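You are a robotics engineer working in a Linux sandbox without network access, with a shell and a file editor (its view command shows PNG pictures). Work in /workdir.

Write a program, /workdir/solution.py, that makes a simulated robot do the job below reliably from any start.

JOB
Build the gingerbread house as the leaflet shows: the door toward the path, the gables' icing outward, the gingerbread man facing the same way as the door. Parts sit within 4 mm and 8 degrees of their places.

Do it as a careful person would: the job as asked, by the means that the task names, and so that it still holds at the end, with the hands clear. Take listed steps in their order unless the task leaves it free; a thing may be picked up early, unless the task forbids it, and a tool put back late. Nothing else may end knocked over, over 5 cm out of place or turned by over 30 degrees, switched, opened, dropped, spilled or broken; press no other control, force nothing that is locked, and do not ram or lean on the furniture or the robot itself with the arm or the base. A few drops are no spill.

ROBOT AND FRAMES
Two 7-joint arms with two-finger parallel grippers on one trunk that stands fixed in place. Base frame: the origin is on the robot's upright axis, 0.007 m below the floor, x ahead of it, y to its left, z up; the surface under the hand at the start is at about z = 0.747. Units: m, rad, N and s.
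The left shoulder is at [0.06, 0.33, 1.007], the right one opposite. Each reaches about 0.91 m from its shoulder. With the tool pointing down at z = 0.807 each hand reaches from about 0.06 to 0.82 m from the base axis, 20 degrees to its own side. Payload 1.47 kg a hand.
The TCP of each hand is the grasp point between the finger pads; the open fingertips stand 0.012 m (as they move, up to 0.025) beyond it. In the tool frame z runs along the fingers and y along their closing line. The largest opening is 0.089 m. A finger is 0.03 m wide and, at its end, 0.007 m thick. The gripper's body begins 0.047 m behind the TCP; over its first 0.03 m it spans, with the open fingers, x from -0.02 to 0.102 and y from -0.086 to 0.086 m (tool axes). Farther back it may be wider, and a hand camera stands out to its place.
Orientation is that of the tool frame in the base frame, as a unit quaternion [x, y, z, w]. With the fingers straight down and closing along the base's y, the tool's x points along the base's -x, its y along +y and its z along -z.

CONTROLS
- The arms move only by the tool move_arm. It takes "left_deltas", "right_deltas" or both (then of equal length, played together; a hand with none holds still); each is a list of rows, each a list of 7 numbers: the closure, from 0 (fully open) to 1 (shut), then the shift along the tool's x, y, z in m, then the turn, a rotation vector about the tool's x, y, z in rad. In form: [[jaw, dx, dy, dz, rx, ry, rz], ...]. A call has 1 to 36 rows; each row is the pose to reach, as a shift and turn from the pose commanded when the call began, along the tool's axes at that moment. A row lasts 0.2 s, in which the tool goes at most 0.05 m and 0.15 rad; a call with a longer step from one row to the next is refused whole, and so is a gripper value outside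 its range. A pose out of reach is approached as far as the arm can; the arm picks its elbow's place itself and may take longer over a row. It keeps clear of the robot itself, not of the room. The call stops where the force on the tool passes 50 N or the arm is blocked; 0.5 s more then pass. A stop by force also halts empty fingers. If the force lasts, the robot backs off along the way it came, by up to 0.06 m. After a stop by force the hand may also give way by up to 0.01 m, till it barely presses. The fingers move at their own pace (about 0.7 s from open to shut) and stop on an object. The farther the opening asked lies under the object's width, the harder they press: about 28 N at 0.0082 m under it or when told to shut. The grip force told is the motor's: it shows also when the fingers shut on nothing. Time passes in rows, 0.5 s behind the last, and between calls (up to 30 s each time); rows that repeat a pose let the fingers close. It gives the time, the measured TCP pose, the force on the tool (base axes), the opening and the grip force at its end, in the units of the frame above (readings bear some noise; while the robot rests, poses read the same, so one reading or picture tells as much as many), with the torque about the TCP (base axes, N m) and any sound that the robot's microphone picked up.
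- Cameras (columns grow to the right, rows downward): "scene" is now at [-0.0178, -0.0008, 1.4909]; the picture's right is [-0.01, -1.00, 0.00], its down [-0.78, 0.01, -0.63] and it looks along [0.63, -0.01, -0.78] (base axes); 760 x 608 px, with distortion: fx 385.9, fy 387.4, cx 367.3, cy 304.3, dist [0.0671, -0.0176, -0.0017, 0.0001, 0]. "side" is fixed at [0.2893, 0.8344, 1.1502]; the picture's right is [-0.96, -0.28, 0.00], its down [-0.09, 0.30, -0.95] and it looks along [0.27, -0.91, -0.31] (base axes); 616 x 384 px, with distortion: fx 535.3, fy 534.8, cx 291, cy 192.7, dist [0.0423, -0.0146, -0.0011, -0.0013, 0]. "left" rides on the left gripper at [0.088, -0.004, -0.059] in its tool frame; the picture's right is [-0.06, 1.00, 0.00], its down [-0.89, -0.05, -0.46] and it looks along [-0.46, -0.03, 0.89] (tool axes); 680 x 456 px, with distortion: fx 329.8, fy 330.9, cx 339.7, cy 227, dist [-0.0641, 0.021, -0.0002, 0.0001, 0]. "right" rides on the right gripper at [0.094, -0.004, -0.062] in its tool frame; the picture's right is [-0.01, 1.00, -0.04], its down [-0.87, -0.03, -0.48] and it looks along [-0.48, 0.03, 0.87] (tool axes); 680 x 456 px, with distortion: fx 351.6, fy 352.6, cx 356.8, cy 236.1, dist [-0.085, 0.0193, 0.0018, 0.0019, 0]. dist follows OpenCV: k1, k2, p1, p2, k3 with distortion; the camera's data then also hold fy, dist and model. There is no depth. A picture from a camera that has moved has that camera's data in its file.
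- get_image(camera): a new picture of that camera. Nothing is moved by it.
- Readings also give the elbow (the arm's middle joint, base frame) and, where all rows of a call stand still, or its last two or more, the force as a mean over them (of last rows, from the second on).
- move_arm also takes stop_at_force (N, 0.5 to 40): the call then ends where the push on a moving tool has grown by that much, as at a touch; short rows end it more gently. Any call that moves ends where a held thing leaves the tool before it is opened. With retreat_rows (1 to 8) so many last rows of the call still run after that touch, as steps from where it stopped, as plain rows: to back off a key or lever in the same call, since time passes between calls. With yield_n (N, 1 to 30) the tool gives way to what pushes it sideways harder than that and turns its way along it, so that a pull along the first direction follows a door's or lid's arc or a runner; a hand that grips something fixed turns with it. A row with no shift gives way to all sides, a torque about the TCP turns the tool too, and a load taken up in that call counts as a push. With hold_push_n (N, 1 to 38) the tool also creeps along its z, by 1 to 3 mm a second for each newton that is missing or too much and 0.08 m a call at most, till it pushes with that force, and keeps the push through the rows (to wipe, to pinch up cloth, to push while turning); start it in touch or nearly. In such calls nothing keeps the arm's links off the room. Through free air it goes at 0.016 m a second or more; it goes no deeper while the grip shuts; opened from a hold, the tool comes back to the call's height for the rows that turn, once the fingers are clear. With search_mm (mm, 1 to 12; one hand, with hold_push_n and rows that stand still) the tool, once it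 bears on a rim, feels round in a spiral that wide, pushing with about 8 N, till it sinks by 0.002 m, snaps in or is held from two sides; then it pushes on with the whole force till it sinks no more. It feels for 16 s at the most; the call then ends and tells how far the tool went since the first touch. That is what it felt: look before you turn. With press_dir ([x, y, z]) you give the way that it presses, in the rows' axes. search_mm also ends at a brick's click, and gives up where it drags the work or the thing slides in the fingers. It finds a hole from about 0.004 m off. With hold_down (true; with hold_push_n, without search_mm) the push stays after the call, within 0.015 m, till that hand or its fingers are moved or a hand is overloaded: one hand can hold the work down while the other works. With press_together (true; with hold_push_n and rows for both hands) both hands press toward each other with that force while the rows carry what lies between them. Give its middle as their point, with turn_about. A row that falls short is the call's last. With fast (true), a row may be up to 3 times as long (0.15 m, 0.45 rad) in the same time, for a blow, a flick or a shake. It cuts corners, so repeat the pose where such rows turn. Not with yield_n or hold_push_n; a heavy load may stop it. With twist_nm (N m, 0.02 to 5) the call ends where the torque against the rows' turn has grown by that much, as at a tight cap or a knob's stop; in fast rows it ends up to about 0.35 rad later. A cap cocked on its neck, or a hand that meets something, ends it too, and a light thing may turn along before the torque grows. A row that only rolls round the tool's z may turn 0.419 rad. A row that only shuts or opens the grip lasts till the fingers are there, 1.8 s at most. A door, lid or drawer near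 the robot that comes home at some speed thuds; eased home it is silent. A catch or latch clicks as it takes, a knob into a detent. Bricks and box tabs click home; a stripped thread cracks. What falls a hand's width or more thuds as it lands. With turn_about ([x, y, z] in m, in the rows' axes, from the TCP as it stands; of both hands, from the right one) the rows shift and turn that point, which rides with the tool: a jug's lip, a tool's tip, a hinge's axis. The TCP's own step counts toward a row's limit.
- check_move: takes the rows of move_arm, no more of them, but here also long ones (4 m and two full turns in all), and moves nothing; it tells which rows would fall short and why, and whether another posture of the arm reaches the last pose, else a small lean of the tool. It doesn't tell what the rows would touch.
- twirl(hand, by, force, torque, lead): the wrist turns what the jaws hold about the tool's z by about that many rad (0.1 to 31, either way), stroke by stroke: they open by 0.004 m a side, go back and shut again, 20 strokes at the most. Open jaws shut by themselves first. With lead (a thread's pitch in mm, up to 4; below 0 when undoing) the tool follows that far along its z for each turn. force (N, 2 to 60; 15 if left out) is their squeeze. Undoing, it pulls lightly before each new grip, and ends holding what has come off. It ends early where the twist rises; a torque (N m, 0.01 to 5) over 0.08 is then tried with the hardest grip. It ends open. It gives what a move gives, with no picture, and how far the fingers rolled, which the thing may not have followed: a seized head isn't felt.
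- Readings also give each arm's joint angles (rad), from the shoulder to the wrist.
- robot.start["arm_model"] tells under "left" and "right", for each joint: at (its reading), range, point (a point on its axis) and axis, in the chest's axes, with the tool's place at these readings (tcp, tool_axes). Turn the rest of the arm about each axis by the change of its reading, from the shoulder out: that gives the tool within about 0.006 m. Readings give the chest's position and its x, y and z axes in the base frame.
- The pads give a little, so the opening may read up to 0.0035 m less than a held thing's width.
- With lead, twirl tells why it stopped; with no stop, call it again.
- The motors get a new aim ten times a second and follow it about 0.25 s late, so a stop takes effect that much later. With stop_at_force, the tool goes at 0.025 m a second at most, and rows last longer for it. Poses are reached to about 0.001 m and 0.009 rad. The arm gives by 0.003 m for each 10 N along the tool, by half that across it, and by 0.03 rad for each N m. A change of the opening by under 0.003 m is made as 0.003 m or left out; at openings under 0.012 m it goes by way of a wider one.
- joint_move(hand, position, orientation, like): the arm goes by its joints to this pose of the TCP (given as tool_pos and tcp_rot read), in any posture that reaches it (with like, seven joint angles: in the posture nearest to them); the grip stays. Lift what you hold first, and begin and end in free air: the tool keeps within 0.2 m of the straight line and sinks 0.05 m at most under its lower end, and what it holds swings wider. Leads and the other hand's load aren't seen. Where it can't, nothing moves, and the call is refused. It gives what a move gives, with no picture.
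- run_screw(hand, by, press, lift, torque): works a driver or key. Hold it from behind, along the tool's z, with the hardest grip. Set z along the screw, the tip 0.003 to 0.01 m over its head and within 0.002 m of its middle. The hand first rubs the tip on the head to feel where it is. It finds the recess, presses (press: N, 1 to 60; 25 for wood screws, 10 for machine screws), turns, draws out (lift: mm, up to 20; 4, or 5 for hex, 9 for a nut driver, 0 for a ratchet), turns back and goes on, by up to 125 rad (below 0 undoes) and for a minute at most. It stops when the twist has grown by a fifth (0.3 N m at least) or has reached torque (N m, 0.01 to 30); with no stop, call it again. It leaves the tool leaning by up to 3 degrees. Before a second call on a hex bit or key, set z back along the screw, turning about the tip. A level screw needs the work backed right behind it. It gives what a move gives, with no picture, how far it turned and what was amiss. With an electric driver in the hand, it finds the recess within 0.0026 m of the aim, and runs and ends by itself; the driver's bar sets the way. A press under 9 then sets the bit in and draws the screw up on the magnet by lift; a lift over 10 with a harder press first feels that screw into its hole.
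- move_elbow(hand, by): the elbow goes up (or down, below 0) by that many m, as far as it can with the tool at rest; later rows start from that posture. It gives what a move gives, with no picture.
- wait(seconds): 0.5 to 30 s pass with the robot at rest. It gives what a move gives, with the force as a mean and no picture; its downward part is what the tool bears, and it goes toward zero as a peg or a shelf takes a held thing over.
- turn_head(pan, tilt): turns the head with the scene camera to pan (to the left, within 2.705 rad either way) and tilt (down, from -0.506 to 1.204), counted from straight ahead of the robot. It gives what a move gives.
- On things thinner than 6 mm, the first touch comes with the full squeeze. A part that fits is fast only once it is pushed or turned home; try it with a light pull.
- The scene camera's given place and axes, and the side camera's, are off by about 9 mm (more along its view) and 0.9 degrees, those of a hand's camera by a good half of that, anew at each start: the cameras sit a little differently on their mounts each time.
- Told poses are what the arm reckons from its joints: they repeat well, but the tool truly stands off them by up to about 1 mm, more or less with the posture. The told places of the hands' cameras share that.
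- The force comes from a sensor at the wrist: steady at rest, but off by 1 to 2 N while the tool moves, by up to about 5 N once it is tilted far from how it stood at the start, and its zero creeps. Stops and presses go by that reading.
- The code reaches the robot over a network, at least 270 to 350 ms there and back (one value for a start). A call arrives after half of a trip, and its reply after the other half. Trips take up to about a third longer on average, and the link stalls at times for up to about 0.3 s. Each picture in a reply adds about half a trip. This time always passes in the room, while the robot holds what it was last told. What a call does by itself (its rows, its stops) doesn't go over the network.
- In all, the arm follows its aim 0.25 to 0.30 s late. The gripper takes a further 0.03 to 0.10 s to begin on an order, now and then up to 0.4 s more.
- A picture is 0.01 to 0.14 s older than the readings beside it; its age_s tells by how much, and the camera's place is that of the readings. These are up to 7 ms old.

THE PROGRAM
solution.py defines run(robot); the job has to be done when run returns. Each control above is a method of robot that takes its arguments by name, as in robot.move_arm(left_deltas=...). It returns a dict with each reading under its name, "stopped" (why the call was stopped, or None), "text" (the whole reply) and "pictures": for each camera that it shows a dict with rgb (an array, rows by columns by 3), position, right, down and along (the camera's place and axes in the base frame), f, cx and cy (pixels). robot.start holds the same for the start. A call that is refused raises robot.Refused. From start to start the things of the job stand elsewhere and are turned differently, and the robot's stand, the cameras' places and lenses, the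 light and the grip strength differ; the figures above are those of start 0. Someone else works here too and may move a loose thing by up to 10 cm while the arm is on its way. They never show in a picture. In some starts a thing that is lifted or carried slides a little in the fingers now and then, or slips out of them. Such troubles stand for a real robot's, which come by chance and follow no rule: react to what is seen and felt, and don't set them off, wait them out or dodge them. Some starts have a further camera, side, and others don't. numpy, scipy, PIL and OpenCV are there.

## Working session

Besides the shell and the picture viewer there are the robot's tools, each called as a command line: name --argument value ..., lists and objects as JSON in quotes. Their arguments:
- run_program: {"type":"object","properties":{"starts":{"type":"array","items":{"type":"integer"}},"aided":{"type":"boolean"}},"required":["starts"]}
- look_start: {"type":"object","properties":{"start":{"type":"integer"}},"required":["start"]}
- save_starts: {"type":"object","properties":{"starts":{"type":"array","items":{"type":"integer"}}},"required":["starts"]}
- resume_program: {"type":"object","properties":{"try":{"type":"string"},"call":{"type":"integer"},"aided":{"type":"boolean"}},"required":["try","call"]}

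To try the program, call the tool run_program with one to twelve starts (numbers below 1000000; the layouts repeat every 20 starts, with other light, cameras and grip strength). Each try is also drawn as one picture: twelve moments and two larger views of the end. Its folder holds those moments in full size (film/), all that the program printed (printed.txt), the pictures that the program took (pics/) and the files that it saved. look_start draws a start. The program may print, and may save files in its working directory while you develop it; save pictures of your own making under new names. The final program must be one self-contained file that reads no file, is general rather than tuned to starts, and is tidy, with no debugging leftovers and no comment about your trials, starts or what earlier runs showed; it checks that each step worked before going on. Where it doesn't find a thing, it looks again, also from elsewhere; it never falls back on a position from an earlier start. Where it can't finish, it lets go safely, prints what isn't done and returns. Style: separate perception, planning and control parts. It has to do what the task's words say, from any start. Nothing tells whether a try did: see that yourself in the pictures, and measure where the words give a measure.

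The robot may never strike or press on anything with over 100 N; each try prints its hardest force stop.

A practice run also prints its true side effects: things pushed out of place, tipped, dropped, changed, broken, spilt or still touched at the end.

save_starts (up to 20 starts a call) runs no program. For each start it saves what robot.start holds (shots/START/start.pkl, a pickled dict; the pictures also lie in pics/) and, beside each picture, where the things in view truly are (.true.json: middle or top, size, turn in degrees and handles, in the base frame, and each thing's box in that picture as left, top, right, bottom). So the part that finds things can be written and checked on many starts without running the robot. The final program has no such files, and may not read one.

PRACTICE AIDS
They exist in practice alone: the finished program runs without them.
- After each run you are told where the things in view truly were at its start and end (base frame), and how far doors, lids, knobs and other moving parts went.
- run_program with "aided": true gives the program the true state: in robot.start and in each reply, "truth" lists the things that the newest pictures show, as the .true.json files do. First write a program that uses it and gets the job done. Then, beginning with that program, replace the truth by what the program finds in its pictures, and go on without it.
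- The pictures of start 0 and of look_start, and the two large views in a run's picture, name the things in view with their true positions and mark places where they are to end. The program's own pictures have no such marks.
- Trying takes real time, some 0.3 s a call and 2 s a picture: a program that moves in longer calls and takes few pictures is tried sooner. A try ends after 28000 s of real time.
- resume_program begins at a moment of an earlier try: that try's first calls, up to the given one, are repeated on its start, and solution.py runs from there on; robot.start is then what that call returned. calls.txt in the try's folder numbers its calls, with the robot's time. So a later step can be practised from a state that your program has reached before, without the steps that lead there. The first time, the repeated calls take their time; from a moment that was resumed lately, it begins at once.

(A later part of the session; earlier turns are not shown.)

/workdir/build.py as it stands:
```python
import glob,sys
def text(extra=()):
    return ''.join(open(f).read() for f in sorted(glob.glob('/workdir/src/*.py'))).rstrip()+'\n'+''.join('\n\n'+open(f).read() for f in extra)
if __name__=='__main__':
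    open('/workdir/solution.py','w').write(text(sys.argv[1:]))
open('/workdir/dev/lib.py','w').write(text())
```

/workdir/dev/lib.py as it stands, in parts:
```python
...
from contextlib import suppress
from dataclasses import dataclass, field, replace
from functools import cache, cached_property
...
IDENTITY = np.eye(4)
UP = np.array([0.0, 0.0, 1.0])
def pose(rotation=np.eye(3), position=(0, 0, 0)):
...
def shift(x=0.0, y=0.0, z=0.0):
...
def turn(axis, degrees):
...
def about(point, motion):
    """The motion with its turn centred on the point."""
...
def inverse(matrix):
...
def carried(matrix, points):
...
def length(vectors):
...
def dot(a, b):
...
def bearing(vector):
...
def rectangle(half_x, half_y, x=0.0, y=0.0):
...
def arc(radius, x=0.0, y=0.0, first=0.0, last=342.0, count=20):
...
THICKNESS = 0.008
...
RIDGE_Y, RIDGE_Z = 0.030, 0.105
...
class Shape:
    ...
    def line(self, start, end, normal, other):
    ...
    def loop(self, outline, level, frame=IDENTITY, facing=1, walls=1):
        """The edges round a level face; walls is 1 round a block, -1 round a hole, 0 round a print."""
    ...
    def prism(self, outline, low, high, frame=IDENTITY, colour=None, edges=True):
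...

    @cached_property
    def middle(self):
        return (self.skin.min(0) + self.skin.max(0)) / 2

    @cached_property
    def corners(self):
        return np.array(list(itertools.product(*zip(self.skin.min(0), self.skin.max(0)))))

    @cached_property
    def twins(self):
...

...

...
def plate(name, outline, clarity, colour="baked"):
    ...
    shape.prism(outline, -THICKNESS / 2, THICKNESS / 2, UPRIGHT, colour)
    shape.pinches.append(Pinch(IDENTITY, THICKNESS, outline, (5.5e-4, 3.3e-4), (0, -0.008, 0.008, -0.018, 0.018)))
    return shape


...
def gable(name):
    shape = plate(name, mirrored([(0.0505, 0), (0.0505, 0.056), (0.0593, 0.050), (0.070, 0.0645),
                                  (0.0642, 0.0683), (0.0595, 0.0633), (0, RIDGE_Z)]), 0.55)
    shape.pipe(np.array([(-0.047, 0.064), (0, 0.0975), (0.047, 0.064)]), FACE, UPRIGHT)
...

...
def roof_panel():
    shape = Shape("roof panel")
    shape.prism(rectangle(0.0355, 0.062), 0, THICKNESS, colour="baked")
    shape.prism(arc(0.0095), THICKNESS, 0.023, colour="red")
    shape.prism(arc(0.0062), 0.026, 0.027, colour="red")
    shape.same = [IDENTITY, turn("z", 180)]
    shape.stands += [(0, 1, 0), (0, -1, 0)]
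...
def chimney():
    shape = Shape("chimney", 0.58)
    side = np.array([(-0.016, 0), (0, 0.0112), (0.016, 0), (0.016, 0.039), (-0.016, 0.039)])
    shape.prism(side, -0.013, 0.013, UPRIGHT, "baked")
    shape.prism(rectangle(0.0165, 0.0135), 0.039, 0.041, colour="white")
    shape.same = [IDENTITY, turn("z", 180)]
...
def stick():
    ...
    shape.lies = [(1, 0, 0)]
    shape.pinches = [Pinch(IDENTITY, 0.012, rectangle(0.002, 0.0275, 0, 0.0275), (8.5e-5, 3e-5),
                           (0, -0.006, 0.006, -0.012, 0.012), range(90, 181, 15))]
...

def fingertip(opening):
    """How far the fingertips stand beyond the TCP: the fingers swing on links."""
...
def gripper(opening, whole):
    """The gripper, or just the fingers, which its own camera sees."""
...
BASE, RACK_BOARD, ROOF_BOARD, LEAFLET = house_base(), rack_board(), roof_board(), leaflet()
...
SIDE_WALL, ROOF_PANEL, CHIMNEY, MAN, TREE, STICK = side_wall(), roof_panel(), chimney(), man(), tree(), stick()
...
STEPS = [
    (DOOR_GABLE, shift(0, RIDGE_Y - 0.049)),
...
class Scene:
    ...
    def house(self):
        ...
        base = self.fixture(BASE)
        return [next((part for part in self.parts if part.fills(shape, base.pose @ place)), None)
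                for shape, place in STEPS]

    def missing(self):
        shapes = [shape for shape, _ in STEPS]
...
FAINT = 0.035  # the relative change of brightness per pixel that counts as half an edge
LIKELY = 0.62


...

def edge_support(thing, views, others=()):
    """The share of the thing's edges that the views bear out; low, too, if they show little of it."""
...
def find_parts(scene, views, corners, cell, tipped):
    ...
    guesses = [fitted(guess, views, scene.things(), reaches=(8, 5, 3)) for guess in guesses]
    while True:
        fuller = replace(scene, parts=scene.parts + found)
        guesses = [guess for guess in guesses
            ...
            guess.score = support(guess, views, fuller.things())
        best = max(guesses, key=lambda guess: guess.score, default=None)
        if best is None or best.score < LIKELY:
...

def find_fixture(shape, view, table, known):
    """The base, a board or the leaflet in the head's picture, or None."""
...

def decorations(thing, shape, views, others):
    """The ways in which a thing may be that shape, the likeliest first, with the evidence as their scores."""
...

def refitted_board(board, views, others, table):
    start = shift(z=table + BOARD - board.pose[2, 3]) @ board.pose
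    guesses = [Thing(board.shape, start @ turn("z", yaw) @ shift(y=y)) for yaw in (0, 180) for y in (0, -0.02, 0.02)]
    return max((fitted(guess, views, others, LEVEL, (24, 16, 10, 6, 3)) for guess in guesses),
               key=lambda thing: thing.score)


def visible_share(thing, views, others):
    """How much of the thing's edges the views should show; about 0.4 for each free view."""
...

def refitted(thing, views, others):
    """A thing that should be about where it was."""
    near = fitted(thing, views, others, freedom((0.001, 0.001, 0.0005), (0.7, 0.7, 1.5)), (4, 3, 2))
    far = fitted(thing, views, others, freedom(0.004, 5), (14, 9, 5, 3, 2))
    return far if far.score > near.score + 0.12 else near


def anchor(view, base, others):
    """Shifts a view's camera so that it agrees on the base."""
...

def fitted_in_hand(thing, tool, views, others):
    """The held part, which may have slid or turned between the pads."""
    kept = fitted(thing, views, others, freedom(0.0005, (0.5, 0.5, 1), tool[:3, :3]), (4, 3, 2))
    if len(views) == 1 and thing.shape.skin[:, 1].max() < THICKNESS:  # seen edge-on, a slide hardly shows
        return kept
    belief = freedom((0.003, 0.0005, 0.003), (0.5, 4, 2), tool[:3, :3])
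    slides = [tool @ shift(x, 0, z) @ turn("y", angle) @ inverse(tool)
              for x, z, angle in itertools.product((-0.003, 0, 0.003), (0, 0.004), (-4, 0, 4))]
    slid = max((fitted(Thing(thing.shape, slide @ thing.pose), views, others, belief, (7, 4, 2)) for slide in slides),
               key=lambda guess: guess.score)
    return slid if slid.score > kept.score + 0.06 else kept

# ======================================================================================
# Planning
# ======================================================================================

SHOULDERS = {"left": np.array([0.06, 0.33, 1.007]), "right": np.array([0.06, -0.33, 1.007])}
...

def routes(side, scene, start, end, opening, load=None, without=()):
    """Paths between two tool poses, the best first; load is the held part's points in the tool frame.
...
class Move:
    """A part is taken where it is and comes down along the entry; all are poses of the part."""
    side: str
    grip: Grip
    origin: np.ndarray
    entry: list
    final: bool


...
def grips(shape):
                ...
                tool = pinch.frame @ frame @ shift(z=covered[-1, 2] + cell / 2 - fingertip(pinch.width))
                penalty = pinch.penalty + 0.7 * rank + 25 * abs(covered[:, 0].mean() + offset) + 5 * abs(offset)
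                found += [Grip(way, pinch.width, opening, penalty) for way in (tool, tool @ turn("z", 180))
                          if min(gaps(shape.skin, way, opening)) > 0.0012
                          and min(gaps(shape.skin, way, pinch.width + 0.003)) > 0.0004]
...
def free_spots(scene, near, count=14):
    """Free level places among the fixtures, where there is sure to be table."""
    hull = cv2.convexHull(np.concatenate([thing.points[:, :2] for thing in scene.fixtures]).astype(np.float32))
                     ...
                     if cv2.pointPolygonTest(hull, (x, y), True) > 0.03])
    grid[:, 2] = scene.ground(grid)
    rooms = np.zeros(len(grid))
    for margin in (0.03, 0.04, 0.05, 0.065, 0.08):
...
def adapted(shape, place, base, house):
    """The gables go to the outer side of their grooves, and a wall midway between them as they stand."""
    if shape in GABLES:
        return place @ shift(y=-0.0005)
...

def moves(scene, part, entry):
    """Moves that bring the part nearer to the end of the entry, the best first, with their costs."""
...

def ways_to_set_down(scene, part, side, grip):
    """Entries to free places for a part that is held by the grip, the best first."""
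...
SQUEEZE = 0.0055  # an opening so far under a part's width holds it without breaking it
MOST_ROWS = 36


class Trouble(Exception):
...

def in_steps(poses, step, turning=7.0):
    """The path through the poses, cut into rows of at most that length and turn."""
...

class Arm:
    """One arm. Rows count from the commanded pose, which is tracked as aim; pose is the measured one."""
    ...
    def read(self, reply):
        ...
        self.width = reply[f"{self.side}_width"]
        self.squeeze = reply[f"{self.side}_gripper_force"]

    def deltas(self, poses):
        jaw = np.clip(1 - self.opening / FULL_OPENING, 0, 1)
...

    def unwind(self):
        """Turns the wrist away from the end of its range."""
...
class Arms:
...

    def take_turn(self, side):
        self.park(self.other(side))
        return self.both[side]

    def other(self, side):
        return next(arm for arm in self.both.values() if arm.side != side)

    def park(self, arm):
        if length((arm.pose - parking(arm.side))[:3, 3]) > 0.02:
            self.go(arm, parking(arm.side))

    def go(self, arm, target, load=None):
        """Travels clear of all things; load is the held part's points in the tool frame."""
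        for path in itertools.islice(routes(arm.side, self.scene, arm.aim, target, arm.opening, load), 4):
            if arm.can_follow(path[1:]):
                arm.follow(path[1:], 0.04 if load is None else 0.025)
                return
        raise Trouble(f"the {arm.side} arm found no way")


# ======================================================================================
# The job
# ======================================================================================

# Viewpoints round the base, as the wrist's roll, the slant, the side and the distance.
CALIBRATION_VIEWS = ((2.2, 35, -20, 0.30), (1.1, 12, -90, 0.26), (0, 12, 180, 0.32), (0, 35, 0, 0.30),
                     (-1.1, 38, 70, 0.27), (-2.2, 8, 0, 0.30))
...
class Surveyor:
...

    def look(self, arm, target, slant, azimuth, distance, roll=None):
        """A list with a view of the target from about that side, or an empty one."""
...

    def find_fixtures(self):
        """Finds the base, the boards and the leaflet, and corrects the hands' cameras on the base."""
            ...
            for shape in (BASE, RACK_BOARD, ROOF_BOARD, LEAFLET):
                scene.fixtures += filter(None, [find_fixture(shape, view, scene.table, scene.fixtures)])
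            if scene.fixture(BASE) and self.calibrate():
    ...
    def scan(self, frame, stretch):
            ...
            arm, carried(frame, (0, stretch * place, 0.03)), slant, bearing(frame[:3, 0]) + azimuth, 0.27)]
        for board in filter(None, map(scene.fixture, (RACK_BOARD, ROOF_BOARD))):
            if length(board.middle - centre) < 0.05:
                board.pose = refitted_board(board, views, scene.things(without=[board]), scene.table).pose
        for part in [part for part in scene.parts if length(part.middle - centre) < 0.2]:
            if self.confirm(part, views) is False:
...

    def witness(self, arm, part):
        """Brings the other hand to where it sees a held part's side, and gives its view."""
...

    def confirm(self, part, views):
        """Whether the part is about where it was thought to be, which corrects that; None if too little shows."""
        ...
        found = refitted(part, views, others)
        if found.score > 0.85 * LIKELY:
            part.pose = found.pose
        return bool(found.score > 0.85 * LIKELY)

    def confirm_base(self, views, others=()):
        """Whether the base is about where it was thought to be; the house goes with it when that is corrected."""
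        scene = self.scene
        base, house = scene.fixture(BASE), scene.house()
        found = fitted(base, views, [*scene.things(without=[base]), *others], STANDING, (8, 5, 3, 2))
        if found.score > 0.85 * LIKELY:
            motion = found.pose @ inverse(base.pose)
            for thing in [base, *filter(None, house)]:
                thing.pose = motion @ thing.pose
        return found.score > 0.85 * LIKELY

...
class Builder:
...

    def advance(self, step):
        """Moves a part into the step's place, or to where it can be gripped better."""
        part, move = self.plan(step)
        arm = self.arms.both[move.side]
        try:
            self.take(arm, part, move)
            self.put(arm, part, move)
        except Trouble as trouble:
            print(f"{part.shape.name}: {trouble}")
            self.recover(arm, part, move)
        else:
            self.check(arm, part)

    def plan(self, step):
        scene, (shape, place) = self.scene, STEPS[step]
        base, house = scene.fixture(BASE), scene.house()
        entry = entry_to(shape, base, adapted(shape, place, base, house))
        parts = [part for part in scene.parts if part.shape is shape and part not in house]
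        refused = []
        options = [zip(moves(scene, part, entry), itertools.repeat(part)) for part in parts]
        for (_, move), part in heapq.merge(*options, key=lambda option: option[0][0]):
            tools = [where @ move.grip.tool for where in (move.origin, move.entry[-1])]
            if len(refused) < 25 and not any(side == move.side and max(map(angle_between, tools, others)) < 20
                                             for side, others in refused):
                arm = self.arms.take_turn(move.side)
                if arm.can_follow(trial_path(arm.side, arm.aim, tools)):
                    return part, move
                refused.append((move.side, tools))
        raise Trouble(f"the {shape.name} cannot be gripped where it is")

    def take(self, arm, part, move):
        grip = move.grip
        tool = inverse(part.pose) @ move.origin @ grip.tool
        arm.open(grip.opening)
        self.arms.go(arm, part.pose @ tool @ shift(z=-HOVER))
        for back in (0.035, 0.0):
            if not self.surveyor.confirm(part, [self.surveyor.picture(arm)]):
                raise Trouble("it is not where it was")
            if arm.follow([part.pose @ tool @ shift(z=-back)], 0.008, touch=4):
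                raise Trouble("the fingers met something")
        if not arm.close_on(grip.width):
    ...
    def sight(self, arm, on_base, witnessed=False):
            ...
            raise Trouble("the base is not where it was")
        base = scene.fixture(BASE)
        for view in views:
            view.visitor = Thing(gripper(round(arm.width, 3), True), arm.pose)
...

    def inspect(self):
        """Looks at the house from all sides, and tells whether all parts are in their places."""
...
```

View /tmp/a.png

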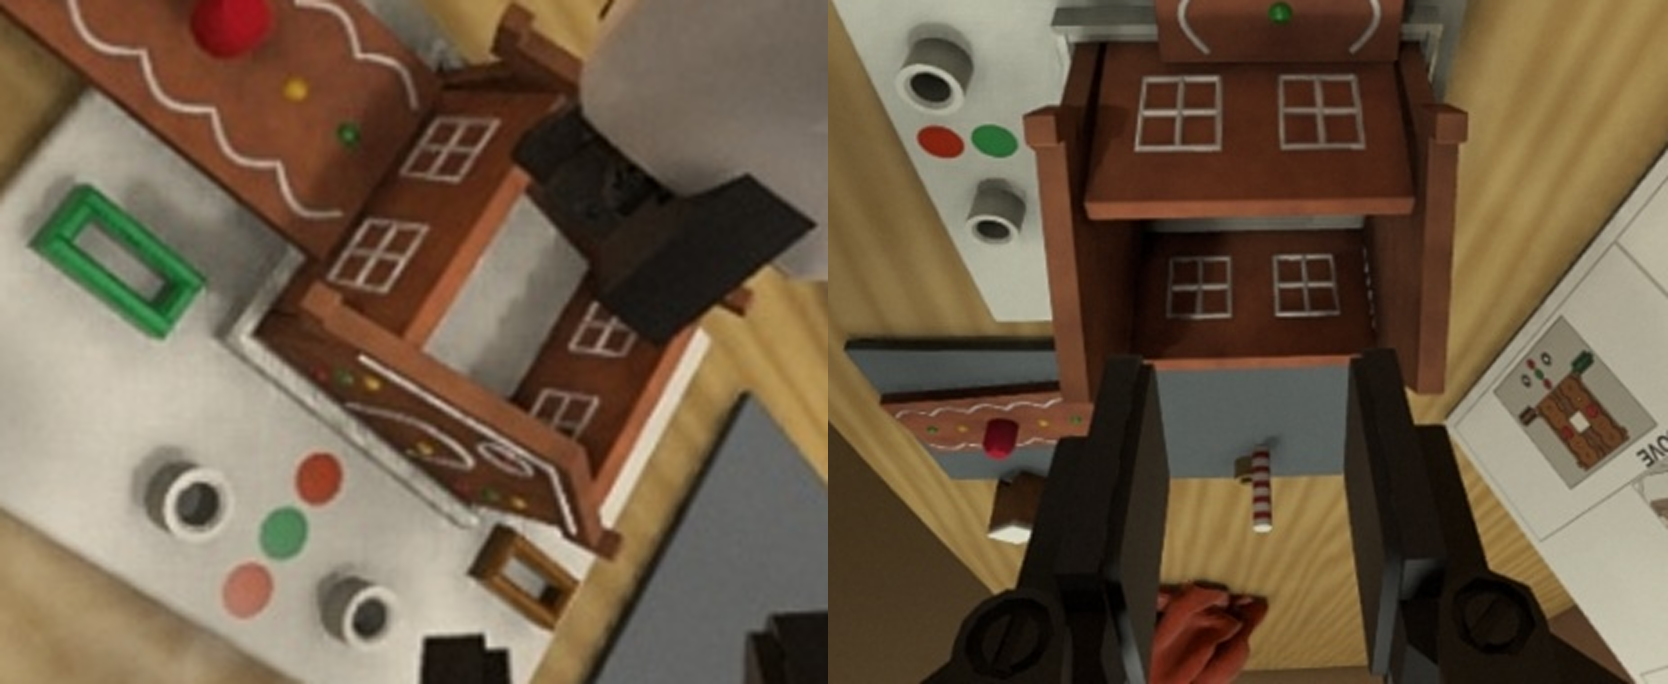

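```bash
cd /workdir && df -h . | tail -1 && cp -r src /tmp/src_022 && cat > dev/ed.py <<'EOF'
def sub(f,*pairs):
    f='/workdir/'+f;s=open(f).read()
    for a,b in zip(pairs[::2],pairs[1::2]):
        assert s.count(a)==1,(f,s.count(a),a[:70])
        s=s.replace(a,b)
    open(f,'w').write(s)
def between(f,start,end,new):
    f='/workdir/'+f;s=open(f).read();assert s.count(start)==1,(s.count(start),start)
    i=s.index(start);j=s.index(end,i+1) if end else len(s)
    open(f,'w').write(s[:i]+new+s[j:])
EOF
cd dev && python3 - <<'EOF'
from ed import *
sub('src/10_models.py',
'''outline, (5.5e-4, 3.3e-4), (0, -0.008, 0.008, -0.018, 0.018)))''','''outline, (7.5e-4, 5.2e-4, 3.3e-4),
                               (0, -0.008, 0.008, -0.018, 0.018)))''',
'''[(0.0505, 0), (0.0505, 0.056), (0.0593, 0.050), (0.070, 0.0645),
                                  (0.0642, 0.0683), (0.0595, 0.0633), (0, RIDGE_Z)]''','''[(0.050, 0), (0.050, 0.0563), (0.0589, 0.0503), (0.0696, 0.0648),
                                  (0.0638, 0.0688), (0.0595, 0.0633), (0, RIDGE_Z)]''',
'''    shape.prism(rectangle(0.0355, 0.062), 0, THICKNESS, colour="baked")
    shape.prism(arc(0.0095), THICKNESS, 0.023, colour="red")
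    shape.prism(arc(0.0062), 0.026, 0.027, colour="red")
''','''    shape.prism(rectangle(0.0352, 0.0617), 0, THICKNESS, colour="baked")
    shape.prism(arc(0.0094), THICKNESS, 0.022, colour="red")
    shape.prism(arc(0.0062), 0.022, 0.027, colour="red", edges=False)
    shape.loop(arc(0.0062), 0.027)
''',
'''(0.016, 0.039), (-0.016, 0.039)])''','''(0.016, 0.040), (-0.016, 0.040)])''',
'''rectangle(0.0165, 0.0135), 0.039, 0.041, colour''','''rectangle(0.0164, 0.0134), 0.040, 0.0408, colour''',
'''(8.5e-5, 3e-5),''','''(1.1e-4, 7e-5, 3e-5),''',
'''def fingertip(opening):''','''def squeezed(shape, grip):
    """The shape as it looks between the pads: it gives a little along their closing line."""
    look, axis = copy(shape), grip.tool[:3, 1]
    look.edges = shape.edges.copy()
    look.edges[:, 0] -= 0.0005 / grip.width * np.outer((shape.edges[:, 0] - grip.tool[:3, 3]) @ axis, axis)
    return look


def fingertip(opening):''')
sub('src/00_geometry.py','from dataclasses','from copy import copy\nfrom dataclasses')
s=open('../src/40_control.py').read();i=s.index('def in_steps');j=s.index('class Arm:');fn=s[i:j]
open('../src/40_control.py','w').write(s[:i]+s[j:])
sub('src/30_paths.py','def routes(side',fn+'def routes(side')
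sub('src/15_scene.py','''        return [next((part for part in self.parts if part.fills''','''        return [next((part for part in self.parts if base and part.fills''')

sub('src/20_perception.py',
'''def edge_support(''','''def polished(thing, views, others):
    """The best fit near a fitted thing, which may have settled on the wrong one of two neighbouring edges."""
    nudges = [pose(position=0.006 * axis) for axis in np.r_[np.eye(3), -np.eye(3)]]
    nudges += [about(end, turn(axis, angle)) for end, axes in (((0, 0, 0), "xyz"), (2 * thing.shape.middle, "xy"))
               for axis in axes for angle in (-7, 7)]
    while thing.score < PLAIN:
        best = max((fitted(Thing(thing.shape, thing.pose @ nudge), views, others, freedom(0.004, 5), (8, 5, 2))
                    for nudge in [IDENTITY, *nudges]), key=score_of)
        if best.score < thing.score + 0.1:
            break
        thing = best
    return thing


def score_of(thing):
    return thing.score


def edge_support(''',
'LIKELY = 0.62\n','DOUBTFUL, LIKELY, PLAIN = 0.52, 0.62, 0.92  # scores of a fit\n',
'''    while True:
        fuller =''','''    guesses = sorted((guess for guess in guesses if guess.score > 0.6 * LIKELY and possible(guess, scene)),
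                     key=score_of, reverse=True)
    guesses += [polished(guess, views, scene.things()) for guess in guesses[:3]]
    while True:
        fuller =''',
'''        best = max(guesses, key=lambda guess: guess.score, default=None)''','''        best = max(guesses, key=score_of, default=None)''',
'''    return max((fitted(guess, views, others, LEVEL, (24, 16, 10, 6, 3)) for guess in guesses),
               key=lambda thing: thing.score)''','''    return max((fitted(guess, views, others, LEVEL, (24, 16, 10, 6, 3)) for guess in guesses), key=score_of)''')
between('src/20_perception.py','def find_fixture(','def decorations(','''def find_fixture(shape, views, corners, table, known):
    """The base, a board or the leaflet, if the views show it between the corners (x, y)."""
    cell = 0.008 if shape is LEAFLET else 0.005
    top = table + shape.skin[:, 2].max() + 0.015
    volume = Volume(views, np.r_[corners.min(0), table - 0.005], np.r_[corners.max(0), top], cell, known)
    guesses = volume.candidates(shape, attitudes(shape, [-UP], [table], cell), 16)
    guesses += [Thing(shape, guess.pose @ turn("z", 180)) for guess in guesses]
    if shape is LEAFLET:  # it faces the robot, and its print has frames that look like its edges
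        guesses = [Thing(shape, guess.pose @ shift(y=y)) for guess in guesses for y in (0, -0.025)
                   if dot(guess.pose[:3, 1], guess.middle) > 0]
    belief = freedom((0.02, 0.02, 0.003), (0.1, 0.1, 10))
    best = max((fitted(guess, views, known, belief) for guess in guesses), key=score_of)
    return best if best.score > 0.7 * LIKELY else None


''')
between('src/20_perception.py','def refitted_board(','def visible_share(','''def refitted_fixture(fixture, views, others, table):
    """The base or a board, which should be within 2 cm of where it was, but may have been moved by 10 cm."""
    def levelled(rough):
        start = shift(z=table - rough.points[:, 2].min()) @ rough.pose
        guesses = [Thing(rough.shape, start @ turn("z", yaw) @ shift(y=y)) for yaw in (0, 180) for y in (0, -0.02, 0.02)]
        return max((fitted(guess, views, others, LEVEL, (24, 16, 10, 6, 3)) for guess in guesses), key=score_of)

    found = [fitted(fixture, views, others, STANDING, (8, 5, 3, 2))]
    if found[-1].score < PLAIN:
        found.append(levelled(fixture))
    if found[-1].score < 1.2 * LIKELY:
        moved = find_fixture(fixture.shape, views, rectangle(0.3, 0.3, *fixture.middle[:2]), table, ())
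        found += [levelled(moved)] if moved else []
    best = max(found, key=score_of)
    return best if best.score > found[0].score + 0.03 else found[0]


''')
between('src/20_perception.py','def refitted(','def anchor(','''def refitted(thing, views, others):
    """A part that should be about where it was."""
    belief = freedom((0.001, 0.001, 0.0005 if len(views) > 1 else 0.0002), (0.7, 0.7, 1.5))
    return polished(fitted(thing, views, others, belief, (4, 3, 2)), views, others)


''')
between('src/20_perception.py','def fitted_in_hand(',None,'''def fitted_in_hand(thing, tool, views, others):
    """The held part, which may have slid or turned between the pads."""
    best = fitted(thing, views, others, freedom(0.0005, (0.5, 0.5, 1), tool[:3, :3]), (4, 3, 2))
    belief = freedom((0.003, 0.0005, 0.003), (0.5, 4, 2), tool[:3, :3])
    down = -tool[2, :3] * (1, 0, 1)
    slides = [tool @ pose(position=drop * down + aside * np.cross(down, (0, 1, 0))) @ turn("y", angle) @ inverse(tool)
              for drop, aside, angle in itertools.product(np.arange(-1, 5) * 0.004, (-0.004, 0, 0.004), (-5, 0, 5))]
    while len(views) > 1 or not thing.shape.slim:
        slid = max((fitted(Thing(best.shape, slide @ best.pose), views, others, belief, (7, 4, 2)) for slide in slides),
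                   key=score_of)
        if slid.score < best.score + 0.06:
            break
        best = slid
    return best

''')
sub('src/10_models.py','''    @cached_property
    def radius(self):
        return length(self.skin - self.middle).max()
''','''    @cached_property
    def radius(self):
        return length(self.skin - self.middle).max()

    @cached_property
    def slim(self):
        """Whether the hand that holds it sees too little of its side to tell how it has slid."""
        return self.skin[:, 1].max() < THICKNESS
''')

sub('src/35_grips.py','0.7 * rank +','0.7 * rank / (len(pinch.areas) - 1) +','way, opening)) > 0.0012','way, opening)) > 0.002',
'''penalty = pinch.penalty + 0.7 * rank / (len(pinch.areas) - 1) + 25 * abs(covered[:, 0].mean() + offset) + 5 * abs(offset)''',
'''penalty = pinch.penalty + 0.5 * rank + 25 * abs(covered[:, 0].mean() + offset) + 5 * abs(offset)''',
'''    """The gables go to the outer side of their grooves, and a wall midway between them as they stand."""
''','''    """Gables go to the outer side of their grooves, a wall midway between them, and a roof panel over their lips."""
    if shape is ROOF_PANEL:
        return place @ shift(x=-0.0022)
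''')
between('src/35_grips.py','def moves(scene','def ways_to_set_down','''def in_the_way(scene, part, entry, settled):
    """The parts, other than the settled ones, that this one would meet when lifted or along the entry."""
    ways = [lowered(part.pose), entry] if entry else [lowered(part.pose)]
    points = np.concatenate([carried(step, part.shape.skin) for way in ways for step in in_steps(way[::-1], 0.003)])
    return [other for other in scene.parts
            if other is not part and other not in settled and other.holds(points, 0.002).sum() > 3]


def moves(scene, part, entry):
    """Moves that bring the part nearer to the end of the entry, or without one to a free place; the best first."""
    shape, options = part.shape, grips(part.shape)
    penalties = np.array([grip.penalty for grip in options])
    taking = holding_costs(scene, part, lowered(part.pose))

    def move(side, k, way, final, cost):
        return Move(part, side, options[k], part.pose @ shape.same[taking[side][:, k].argmin()], way, final, cost)

    found, onward = [], {}
    for side, giving in holding_costs(scene, part, entry).items() if entry else ():
        onward[side] = giving.min(0)
        totals = taking[side].min(0) + penalties + onward[side]
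        found += [move(side, k, [step @ shape.same[giving[:, k].argmin()] for step in entry], True, totals[k])
                  for k in np.flatnonzero(totals < IMPOSSIBLE)]
    found.sort(key=cost_of)
    while found and found[0].cost < REGRIP + 1:
        yield found.pop(0)

    places, costs = resting_costs(scene, part)
    worth = REGRIP * (places[:, 2, 2] < 0.9)
    for _ in range(4 * bool(entry and len(places))):
        worth = REGRIP + np.min([(costs[side] + penalties + onward[side]).min(1) for side in SHOULDERS], 0)
        onward = {side: np.minimum(onward[side], (costs[side] + worth[:, None]).min(0)) for side in SHOULDERS}
    for side in SHOULDERS if len(places) else ():
        totals = taking[side].min(0) + penalties + costs[side] + worth[:, None]
        found += [move(side, k, lowered(places[place]), False, totals[place, k])
                  for place, k in enumerate(totals.argmin(1)) if totals[place, k] < IMPOSSIBLE]
    yield from sorted(found, key=cost_of)


def cost_of(move):
    return move.cost


def next_moves(scene, step):
    """Moves toward filling the step's place, the best first. What is in the way is set aside before."""
    (shape, place), base, house = STEPS[step], scene.fixture(BASE), scene.house()
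    entry = entry_to(shape, base, adapted(shape, place, base, house))
    parts = [part for part in scene.parts if part.shape is shape and part not in house]
    for _ in scene.parts:
        hindrances = [in_the_way(scene, part, entry, house[:step]) for part in parts]
        if not all(hindrances):
            parts = [part for part, others in zip(parts, hindrances) if not others]
            break
        parts, entry = min(hindrances, key=len), None
    return heapq.merge(*(moves(scene, part, entry) for part in parts), key=cost_of)


''')
sub('src/35_grips.py','''    side: str
    grip: Grip
    origin: np.ndarray
    entry: list
    final: bool
''','''    part: Thing
    side: str
    grip: Grip
    origin: np.ndarray
    entry: list
    final: bool
    cost: float
''',
'''    """Free level places among the fixtures, where there is sure to be table."""''','''    """Free level places among the fixtures, where there is sure to be table, and well off the house."""''',
'''    grid[:, 2] = scene.ground(grid)
''','''    grid = grid[(np.abs(carried(inverse(scene.fixture(BASE).pose), grid)[:, :2]) > (0.17, 0.13)).any(1)]
    grid[:, 2] = scene.ground(grid)
''')

sub('src/40_control.py',
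'''        self.squeeze = reply[f"{self.side}_gripper_force"]
''','''        self.squeeze = reply[f"{self.side}_gripper_force"]
        self.twist = abs(reply[f"{self.side}_joint angles"][2])
''',
'MOST_ROWS = 36\n','MOST_ROWS = 36\nPARKED_JOINTS = (-0.6, -0.5, 0.0, 2.2, 0.0, 1.4, -1.8)\n',
'''    def unwind(self):''','''    def untwist(self):
        """Goes to its parking place by the joints, which undoes the twist that the upper arm gathers over time."""
        target = parking(self.side)
        try:
            self.read(self.robot.joint_move(hand=self.side, position=target[:3, 3].tolist(), like=list(PARKED_JOINTS),
                                            orientation=Rotation.from_matrix(target[:3, :3]).as_quat().tolist()))
        except self.robot.Refused as refusal:
            raise Trouble(f"a move was refused: {refusal}") from None
        self.aim = self.pose

    @property
    def parked(self):
        return length((self.pose - parking(self.side))[:3, 3]) < 0.02

    def unwind(self):''')
between('src/40_control.py','    def take_turn(',None,'''    def take_turn(self, side):
        arm = self.both[side]
        self.park(self.other(side))
        if arm.twist > 1.2 and not arm.holding:
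            self.park(arm)
        return arm

    def other(self, side):
        return next(arm for arm in self.both.values() if arm.side != side)

    def park(self, arm):
        try:
            if not arm.parked:
                self.go(arm, parking(arm.side))
        except Trouble:
            arm.follow([shift(z=max(0.0, (parking(arm.side) - arm.aim)[2, 3])) @ arm.aim])
        if arm.twist > 0.35 or not arm.parked:
            arm.untwist()

    def go(self, arm, target, load=None):
        """Travels clear of all things. A load (points in the tool frame) goes gently; tells whether that touched."""
        for path in itertools.islice(routes(arm.side, self.scene, arm.aim, target, arm.opening, load), 4):
            if arm.can_follow(path[1:]):
                return arm.follow(path[1:]) if load is None else arm.follow(path[1:], 0.012, touch=3.5)
        raise Trouble(f"the {arm.side} arm found no way")
''')

sub('src/50_survey.py',
'''                scene.fixtures += filter(None, [find_fixture(shape, view, scene.table, scene.fixtures)])''',
'''                scene.fixtures += filter(None, [find_fixture(shape, [view], WORK_AREA, scene.table, scene.fixtures)])''',
'''# Viewpoints round the base''','''WORK_AREA = rectangle(0.5, 0.7, 0.65)
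# Viewpoints round the base''',
'''        for board in filter(None, map(scene.fixture, (RACK_BOARD, ROOF_BOARD))):
            if length(board.middle - centre) < 0.05:
                board.pose = refitted_board(board, views, scene.things(without=[board]), scene.table).pose
''','''        for fixture in scene.fixtures:
            if fixture.shape is not LEAFLET and length(fixture.middle - centre) < 0.2:
                self.relocate(fixture, views)
''',
'''            motion = found.pose @ inverse(base.pose)
            for thing in [base, *filter(None, house)]:
                thing.pose = motion @ thing.pose
        return found.score > 0.85 * LIKELY''','''            scene.move(base, found.pose)
        return found.score > DOUBTFUL

    def relocate(self, fixture, views):
        found = refitted_fixture(fixture, views, self.scene.things(without=[fixture]), self.scene.table)
        if found.score > DOUBTFUL:
            self.scene.move(fixture, found.pose)''',
'''        base, house = scene.fixture(BASE), scene.house()
''','''        base = scene.fixture(BASE)
''',
'''        if found.score > 0.85 * LIKELY:
            scene.move''','''        if found.score > DOUBTFUL:
            scene.move''',
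'''        if found.score > 0.85 * LIKELY:
            part.pose = found.pose
        return bool(found.score > 0.85 * LIKELY)''','''        if found.score > DOUBTFUL:
            part.pose = found.pose
        return bool(found.score > DOUBTFUL)''',
'''be; the house goes with it when that is corrected."""''','''be, which corrects that."""''')
between('src/50_survey.py','    def witness(','    def confirm(','''    def call_witness(self, arm, part):
        """Brings the other hand to where it sees a held part's side."""
        other = self.arms.other(arm.side)
        home, normal = bearing(SHOULDERS[other.side] - part.middle), bearing(arm.pose[:3, 1])
        off = (home - normal + 90) % 180 - 90
        self.scene.visitors = [Thing(gripper(round(arm.width, 3), True), arm.pose), part]
        self.face(other, part.middle, 58, home - off + np.clip(off, -45, 45), 0.3)
        self.scene.visitors = []

''')
between('src/50_survey.py','    def look(','    def find_fixtures(','''    def face(self, arm, target, slant, azimuth, distance, roll=None):
        """Points a hand's camera at the target from about that side, and tells whether it could."""
        options = viewpoints(arm.side, self.scene, arm.aim, self.mounts[arm.side], arm.opening, target, slant,
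                             azimuth, distance, roll)
        for tool in itertools.islice(options, 6):
            with suppress(Trouble):
                self.arms.go(arm, tool)
                return True
        return False

    def look(self, arm, *viewpoint):
        """A list with the view from there, or an empty one."""
        return [self.picture(arm)] if self.face(arm, *viewpoint) else []

''')
sub('src/15_scene.py','''    def missing(self):''','''    def move(self, fixture, new_pose):
        """Notes where a fixture is now; the house goes with its base."""
        motion = new_pose @ inverse(fixture.pose)
        for thing in [fixture, *filter(None, self.house() if fixture.shape is BASE else ())]:
            thing.pose = motion @ thing.pose

    def missing(self):''')

between('src/60_job.py','    def advance(','    def inspect(','''    def advance(self, step):
        """Moves a part into the step's place, or to where it can be gripped better, or out of the way."""
        move = self.choose(step)
        arm = self.arms.both[move.side]
        try:
            self.take(arm, move)
            self.put(arm, move)
        except Trouble as trouble:
            print(f"{move.part.shape.name}: {trouble}")
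            self.recover(arm, move)
        else:
            self.check(arm, move.part)

    def choose(self, step):
        """The best move that its arm can make."""
        refused = []
        for move in next_moves(self.scene, step):
            tools = [where @ move.grip.tool for where in (move.origin, move.entry[-1])]
            if len(refused) < 25 and not any(side == move.side and max(map(angle_between, tools, others)) < 20
                                             for side, others in refused):
                arm = self.arms.take_turn(move.side)
                if arm.can_follow(trial_path(arm.side, arm.aim, tools)):
                    return move
                refused.append((move.side, tools))
        raise Trouble(f"the {STEPS[step][0].name} cannot be gripped where it is")

    def take(self, arm, move):
        part, grip = move.part, move.grip
        tool = inverse(part.pose) @ move.origin @ grip.tool
        arm.open(grip.opening)
        self.arms.go(arm, part.pose @ tool @ shift(z=-HOVER))
        for back in (0.038, 0.0):
            if not self.surveyor.confirm(part, [self.surveyor.picture(arm)]):
                raise Trouble("it is not where it was")
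            ahead = part.pose @ tool @ shift(z=(inverse(part.pose @ tool) @ arm.aim)[2, 3])
            if arm.follow([ahead, part.pose @ tool @ shift(z=-back)], 0.008, touch=4):
                if length((arm.aim - part.pose @ tool)[:3, 3]) > 0.003:
                    raise Trouble("the fingers met something")
                arm.follow([shift(z=0.001) @ arm.aim])
        if not arm.close_on(grip.width):
            raise Trouble("the fingers missed it")
        x, _, z = (inverse(arm.pose) @ part.pose @ tool)[:3, 3]
        self.scene.parts.remove(part)
        self.held = Thing(squeezed(part.shape, grip), shift(x, 0, z) @ inverse(grip.tool))
        arm.follow([shift(z=LIFT) @ arm.aim], 0.005)

    def tool_for(self, place):
        return place @ inverse(self.held.pose)

    def load(self, arm):
        return Thing(self.held.shape, arm.pose @ self.held.pose)

    def sight(self, arm, at_base):
        """Measures the held part, and the base with it. The other hand looks too, unless it is parked."""
        scene, surveyor, base = self.scene, self.surveyor, self.scene.fixture(BASE)
        own, *views = [surveyor.picture(hand) for hand in (arm, self.arms.other(arm.side)) if not hand.parked]
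        part = self.load(arm)
        for view in views:
            view.visitor = Thing(gripper(round(arm.width, 3), True), arm.pose)
        if at_base and not surveyor.confirm_base([own], [part]):
            surveyor.relocate(base, [own, *views])
            raise Trouble("the base is not where it was")
        for view in views if at_base else ():
            anchor(view, base, [*scene.things(without=[base]), part])
        self.held.pose = inverse(arm.pose) @ fitted_in_hand(part, arm.pose, [own, *views], scene.things()).pose

    def carry(self, arm, place):
        """Brings the held part to the place; if it touches something on the way, it has slid down."""
        for _ in range(4):
            if not self.arms.go(self.arms.take_turn(arm.side), self.tool_for(place), self.held.points):
                return
            arm.follow([shift(z=0.012) @ arm.aim], 0.005)
            self.surveyor.call_witness(arm, self.load(arm))
            self.sight(arm, False)
        raise Trouble("it keeps meeting something on its way")

    def put(self, arm, move):
        base, shape = self.scene.fixture(BASE), move.part.shape
        *way, seat = [inverse(base.pose) @ place for place in move.entry]
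        self.carry(arm, shift(z=0.006) @ move.entry[0])
        if move.final and shape.slim:
            self.surveyor.call_witness(arm, self.load(arm))
        self.sight(arm, move.final)
        if not arm.can_follow([self.tool_for(place) for place in move.entry]):
            self.arms.take_turn(arm.side)
        for place in way:
            if arm.follow([self.tool_for(base.pose @ place)], 0.006, touch=4):
                raise Trouble("it met something on its way in")
            self.sight(arm, move.final)
        along, across = (0.0006, 0.0006) if shape is STICK else (0.002, 0.001)
        for x, y in FEELING:
            aside = pose(position=(base.pose @ seat)[:3, :3] @ (x * along, y * across, 0) * (1, 1, 0))
            height = self.lower(arm, aside @ base.pose @ seat)
            if height < 0.0045 or not move.final:
                break
            arm.follow([shift(z=max(0.003, LIFT - height)) @ arm.aim], 0.004)
            self.sight(arm, True)
        else:
            raise Trouble("it does not go in")
        move.part.pose = base.pose @ seat
        self.scene.parts.append(move.part)
        self.release(arm, move.grip)

    def lower(self, arm, place):
        """Lowers the held part until it touches, and tells how high over the place it stays."""
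        tool = self.tool_for(place)
        arm.follow([shift(z=max(0.0, (arm.aim - tool)[2, 3])) @ tool], 0.004)
        if not arm.follow([shift(z=-0.007) @ tool], 0.0012, touch=4):
            raise Trouble("nothing bears it")
        return (arm.pose - tool)[2, 3]

    def release(self, arm, grip):
        self.held = None
        arm.open(grip.opening)
        arm.follow([arm.aim @ shift(z=-HOVER)], 0.012)

    def recover(self, arm, move):
        """Ends with free fingers and with all parts found."""
        if arm.holding:
            with suppress(Trouble):
                self.set_aside(arm, move)
        near = move.part.middle if self.held is None else self.load(arm).middle
        with suppress(Trouble):
            if arm.holding:
                arm.follow([shift(z=-0.2) @ arm.aim], 0.002, touch=3)
        with suppress(Trouble):
            self.release(arm, move.grip)
        self.surveyor.search(near)

    def set_aside(self, arm, move):
        """Backs out of the entry, and sets the held part down on a free place."""
        self.arms.take_turn(arm.side)
        distances = [length((self.load(arm).pose - place)[:3, 3]) for place in move.entry[:-1]]
        if min(distances) < 0.03:
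            arm.follow([self.tool_for(place) for place in move.entry[np.argmin(distances)::-1]], 0.006, touch=8)
        move.part.pose = self.load(arm).pose
        for entry in ways_to_set_down(self.scene, move.part, arm.side, move.grip)[:4]:
            if arm.can_follow(trial_path(arm.side, arm.aim, [self.tool_for(entry[-1])])):
                return self.put(arm, replace(move, entry=entry, final=False))

    def check(self, arm, part):
        """Looks at a part that was just let go, and at its neighbours."""
        scene, surveyor = self.scene, self.surveyor
        outward = part.middle - carried(scene.fixture(BASE).pose, (0, RIDGE_Y - 0.005, 0))
        views = [surveyor.picture(arm)]
        views += surveyor.look(self.arms.take_turn(arm.side), part.middle, 40, bearing(outward), 0.23)
        surveyor.confirm_base(views)
        doubted = [other for other in scene.parts
                   if length(other.middle - part.middle) < 0.12 and surveyor.confirm(other, views) is False]
        if doubted:
            surveyor.search(doubted[0].middle)

''')
sub('src/60_job.py','''        distances = [length((self.load(arm).pose - place)[:3, 3]) for place in move.entry[:-1]]
        if min(distances) < 0.03:''','''        distances = [apart(self.load(arm), Thing(move.part.shape, place)) for place in move.entry[:-1]]
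        if min(distances) < 0.035:''')
EOF
cd .. && python3 build.py && python3 - <<'EOF'
import sys;sys.path.insert(0,'dev')
from lib import *
for s in SHOULDERS: print(s,roll_of(s,parking(s)))
for sh,_ in STEPS: print(sh.name,len(grips(sh)),end='; ')
EOF
```

```text
/dev/vda        252G  1.9G   80G   3% /
left 1.8380274137921022
right -1.8380274137921022
door gable 736; window gable 736; side wall 1384; side wall 1384; roof panel 913; roof panel 913; chimney 576; gingerbread man 1168; tree 956; peppermint stick 210; peppermint stick 210; 
```

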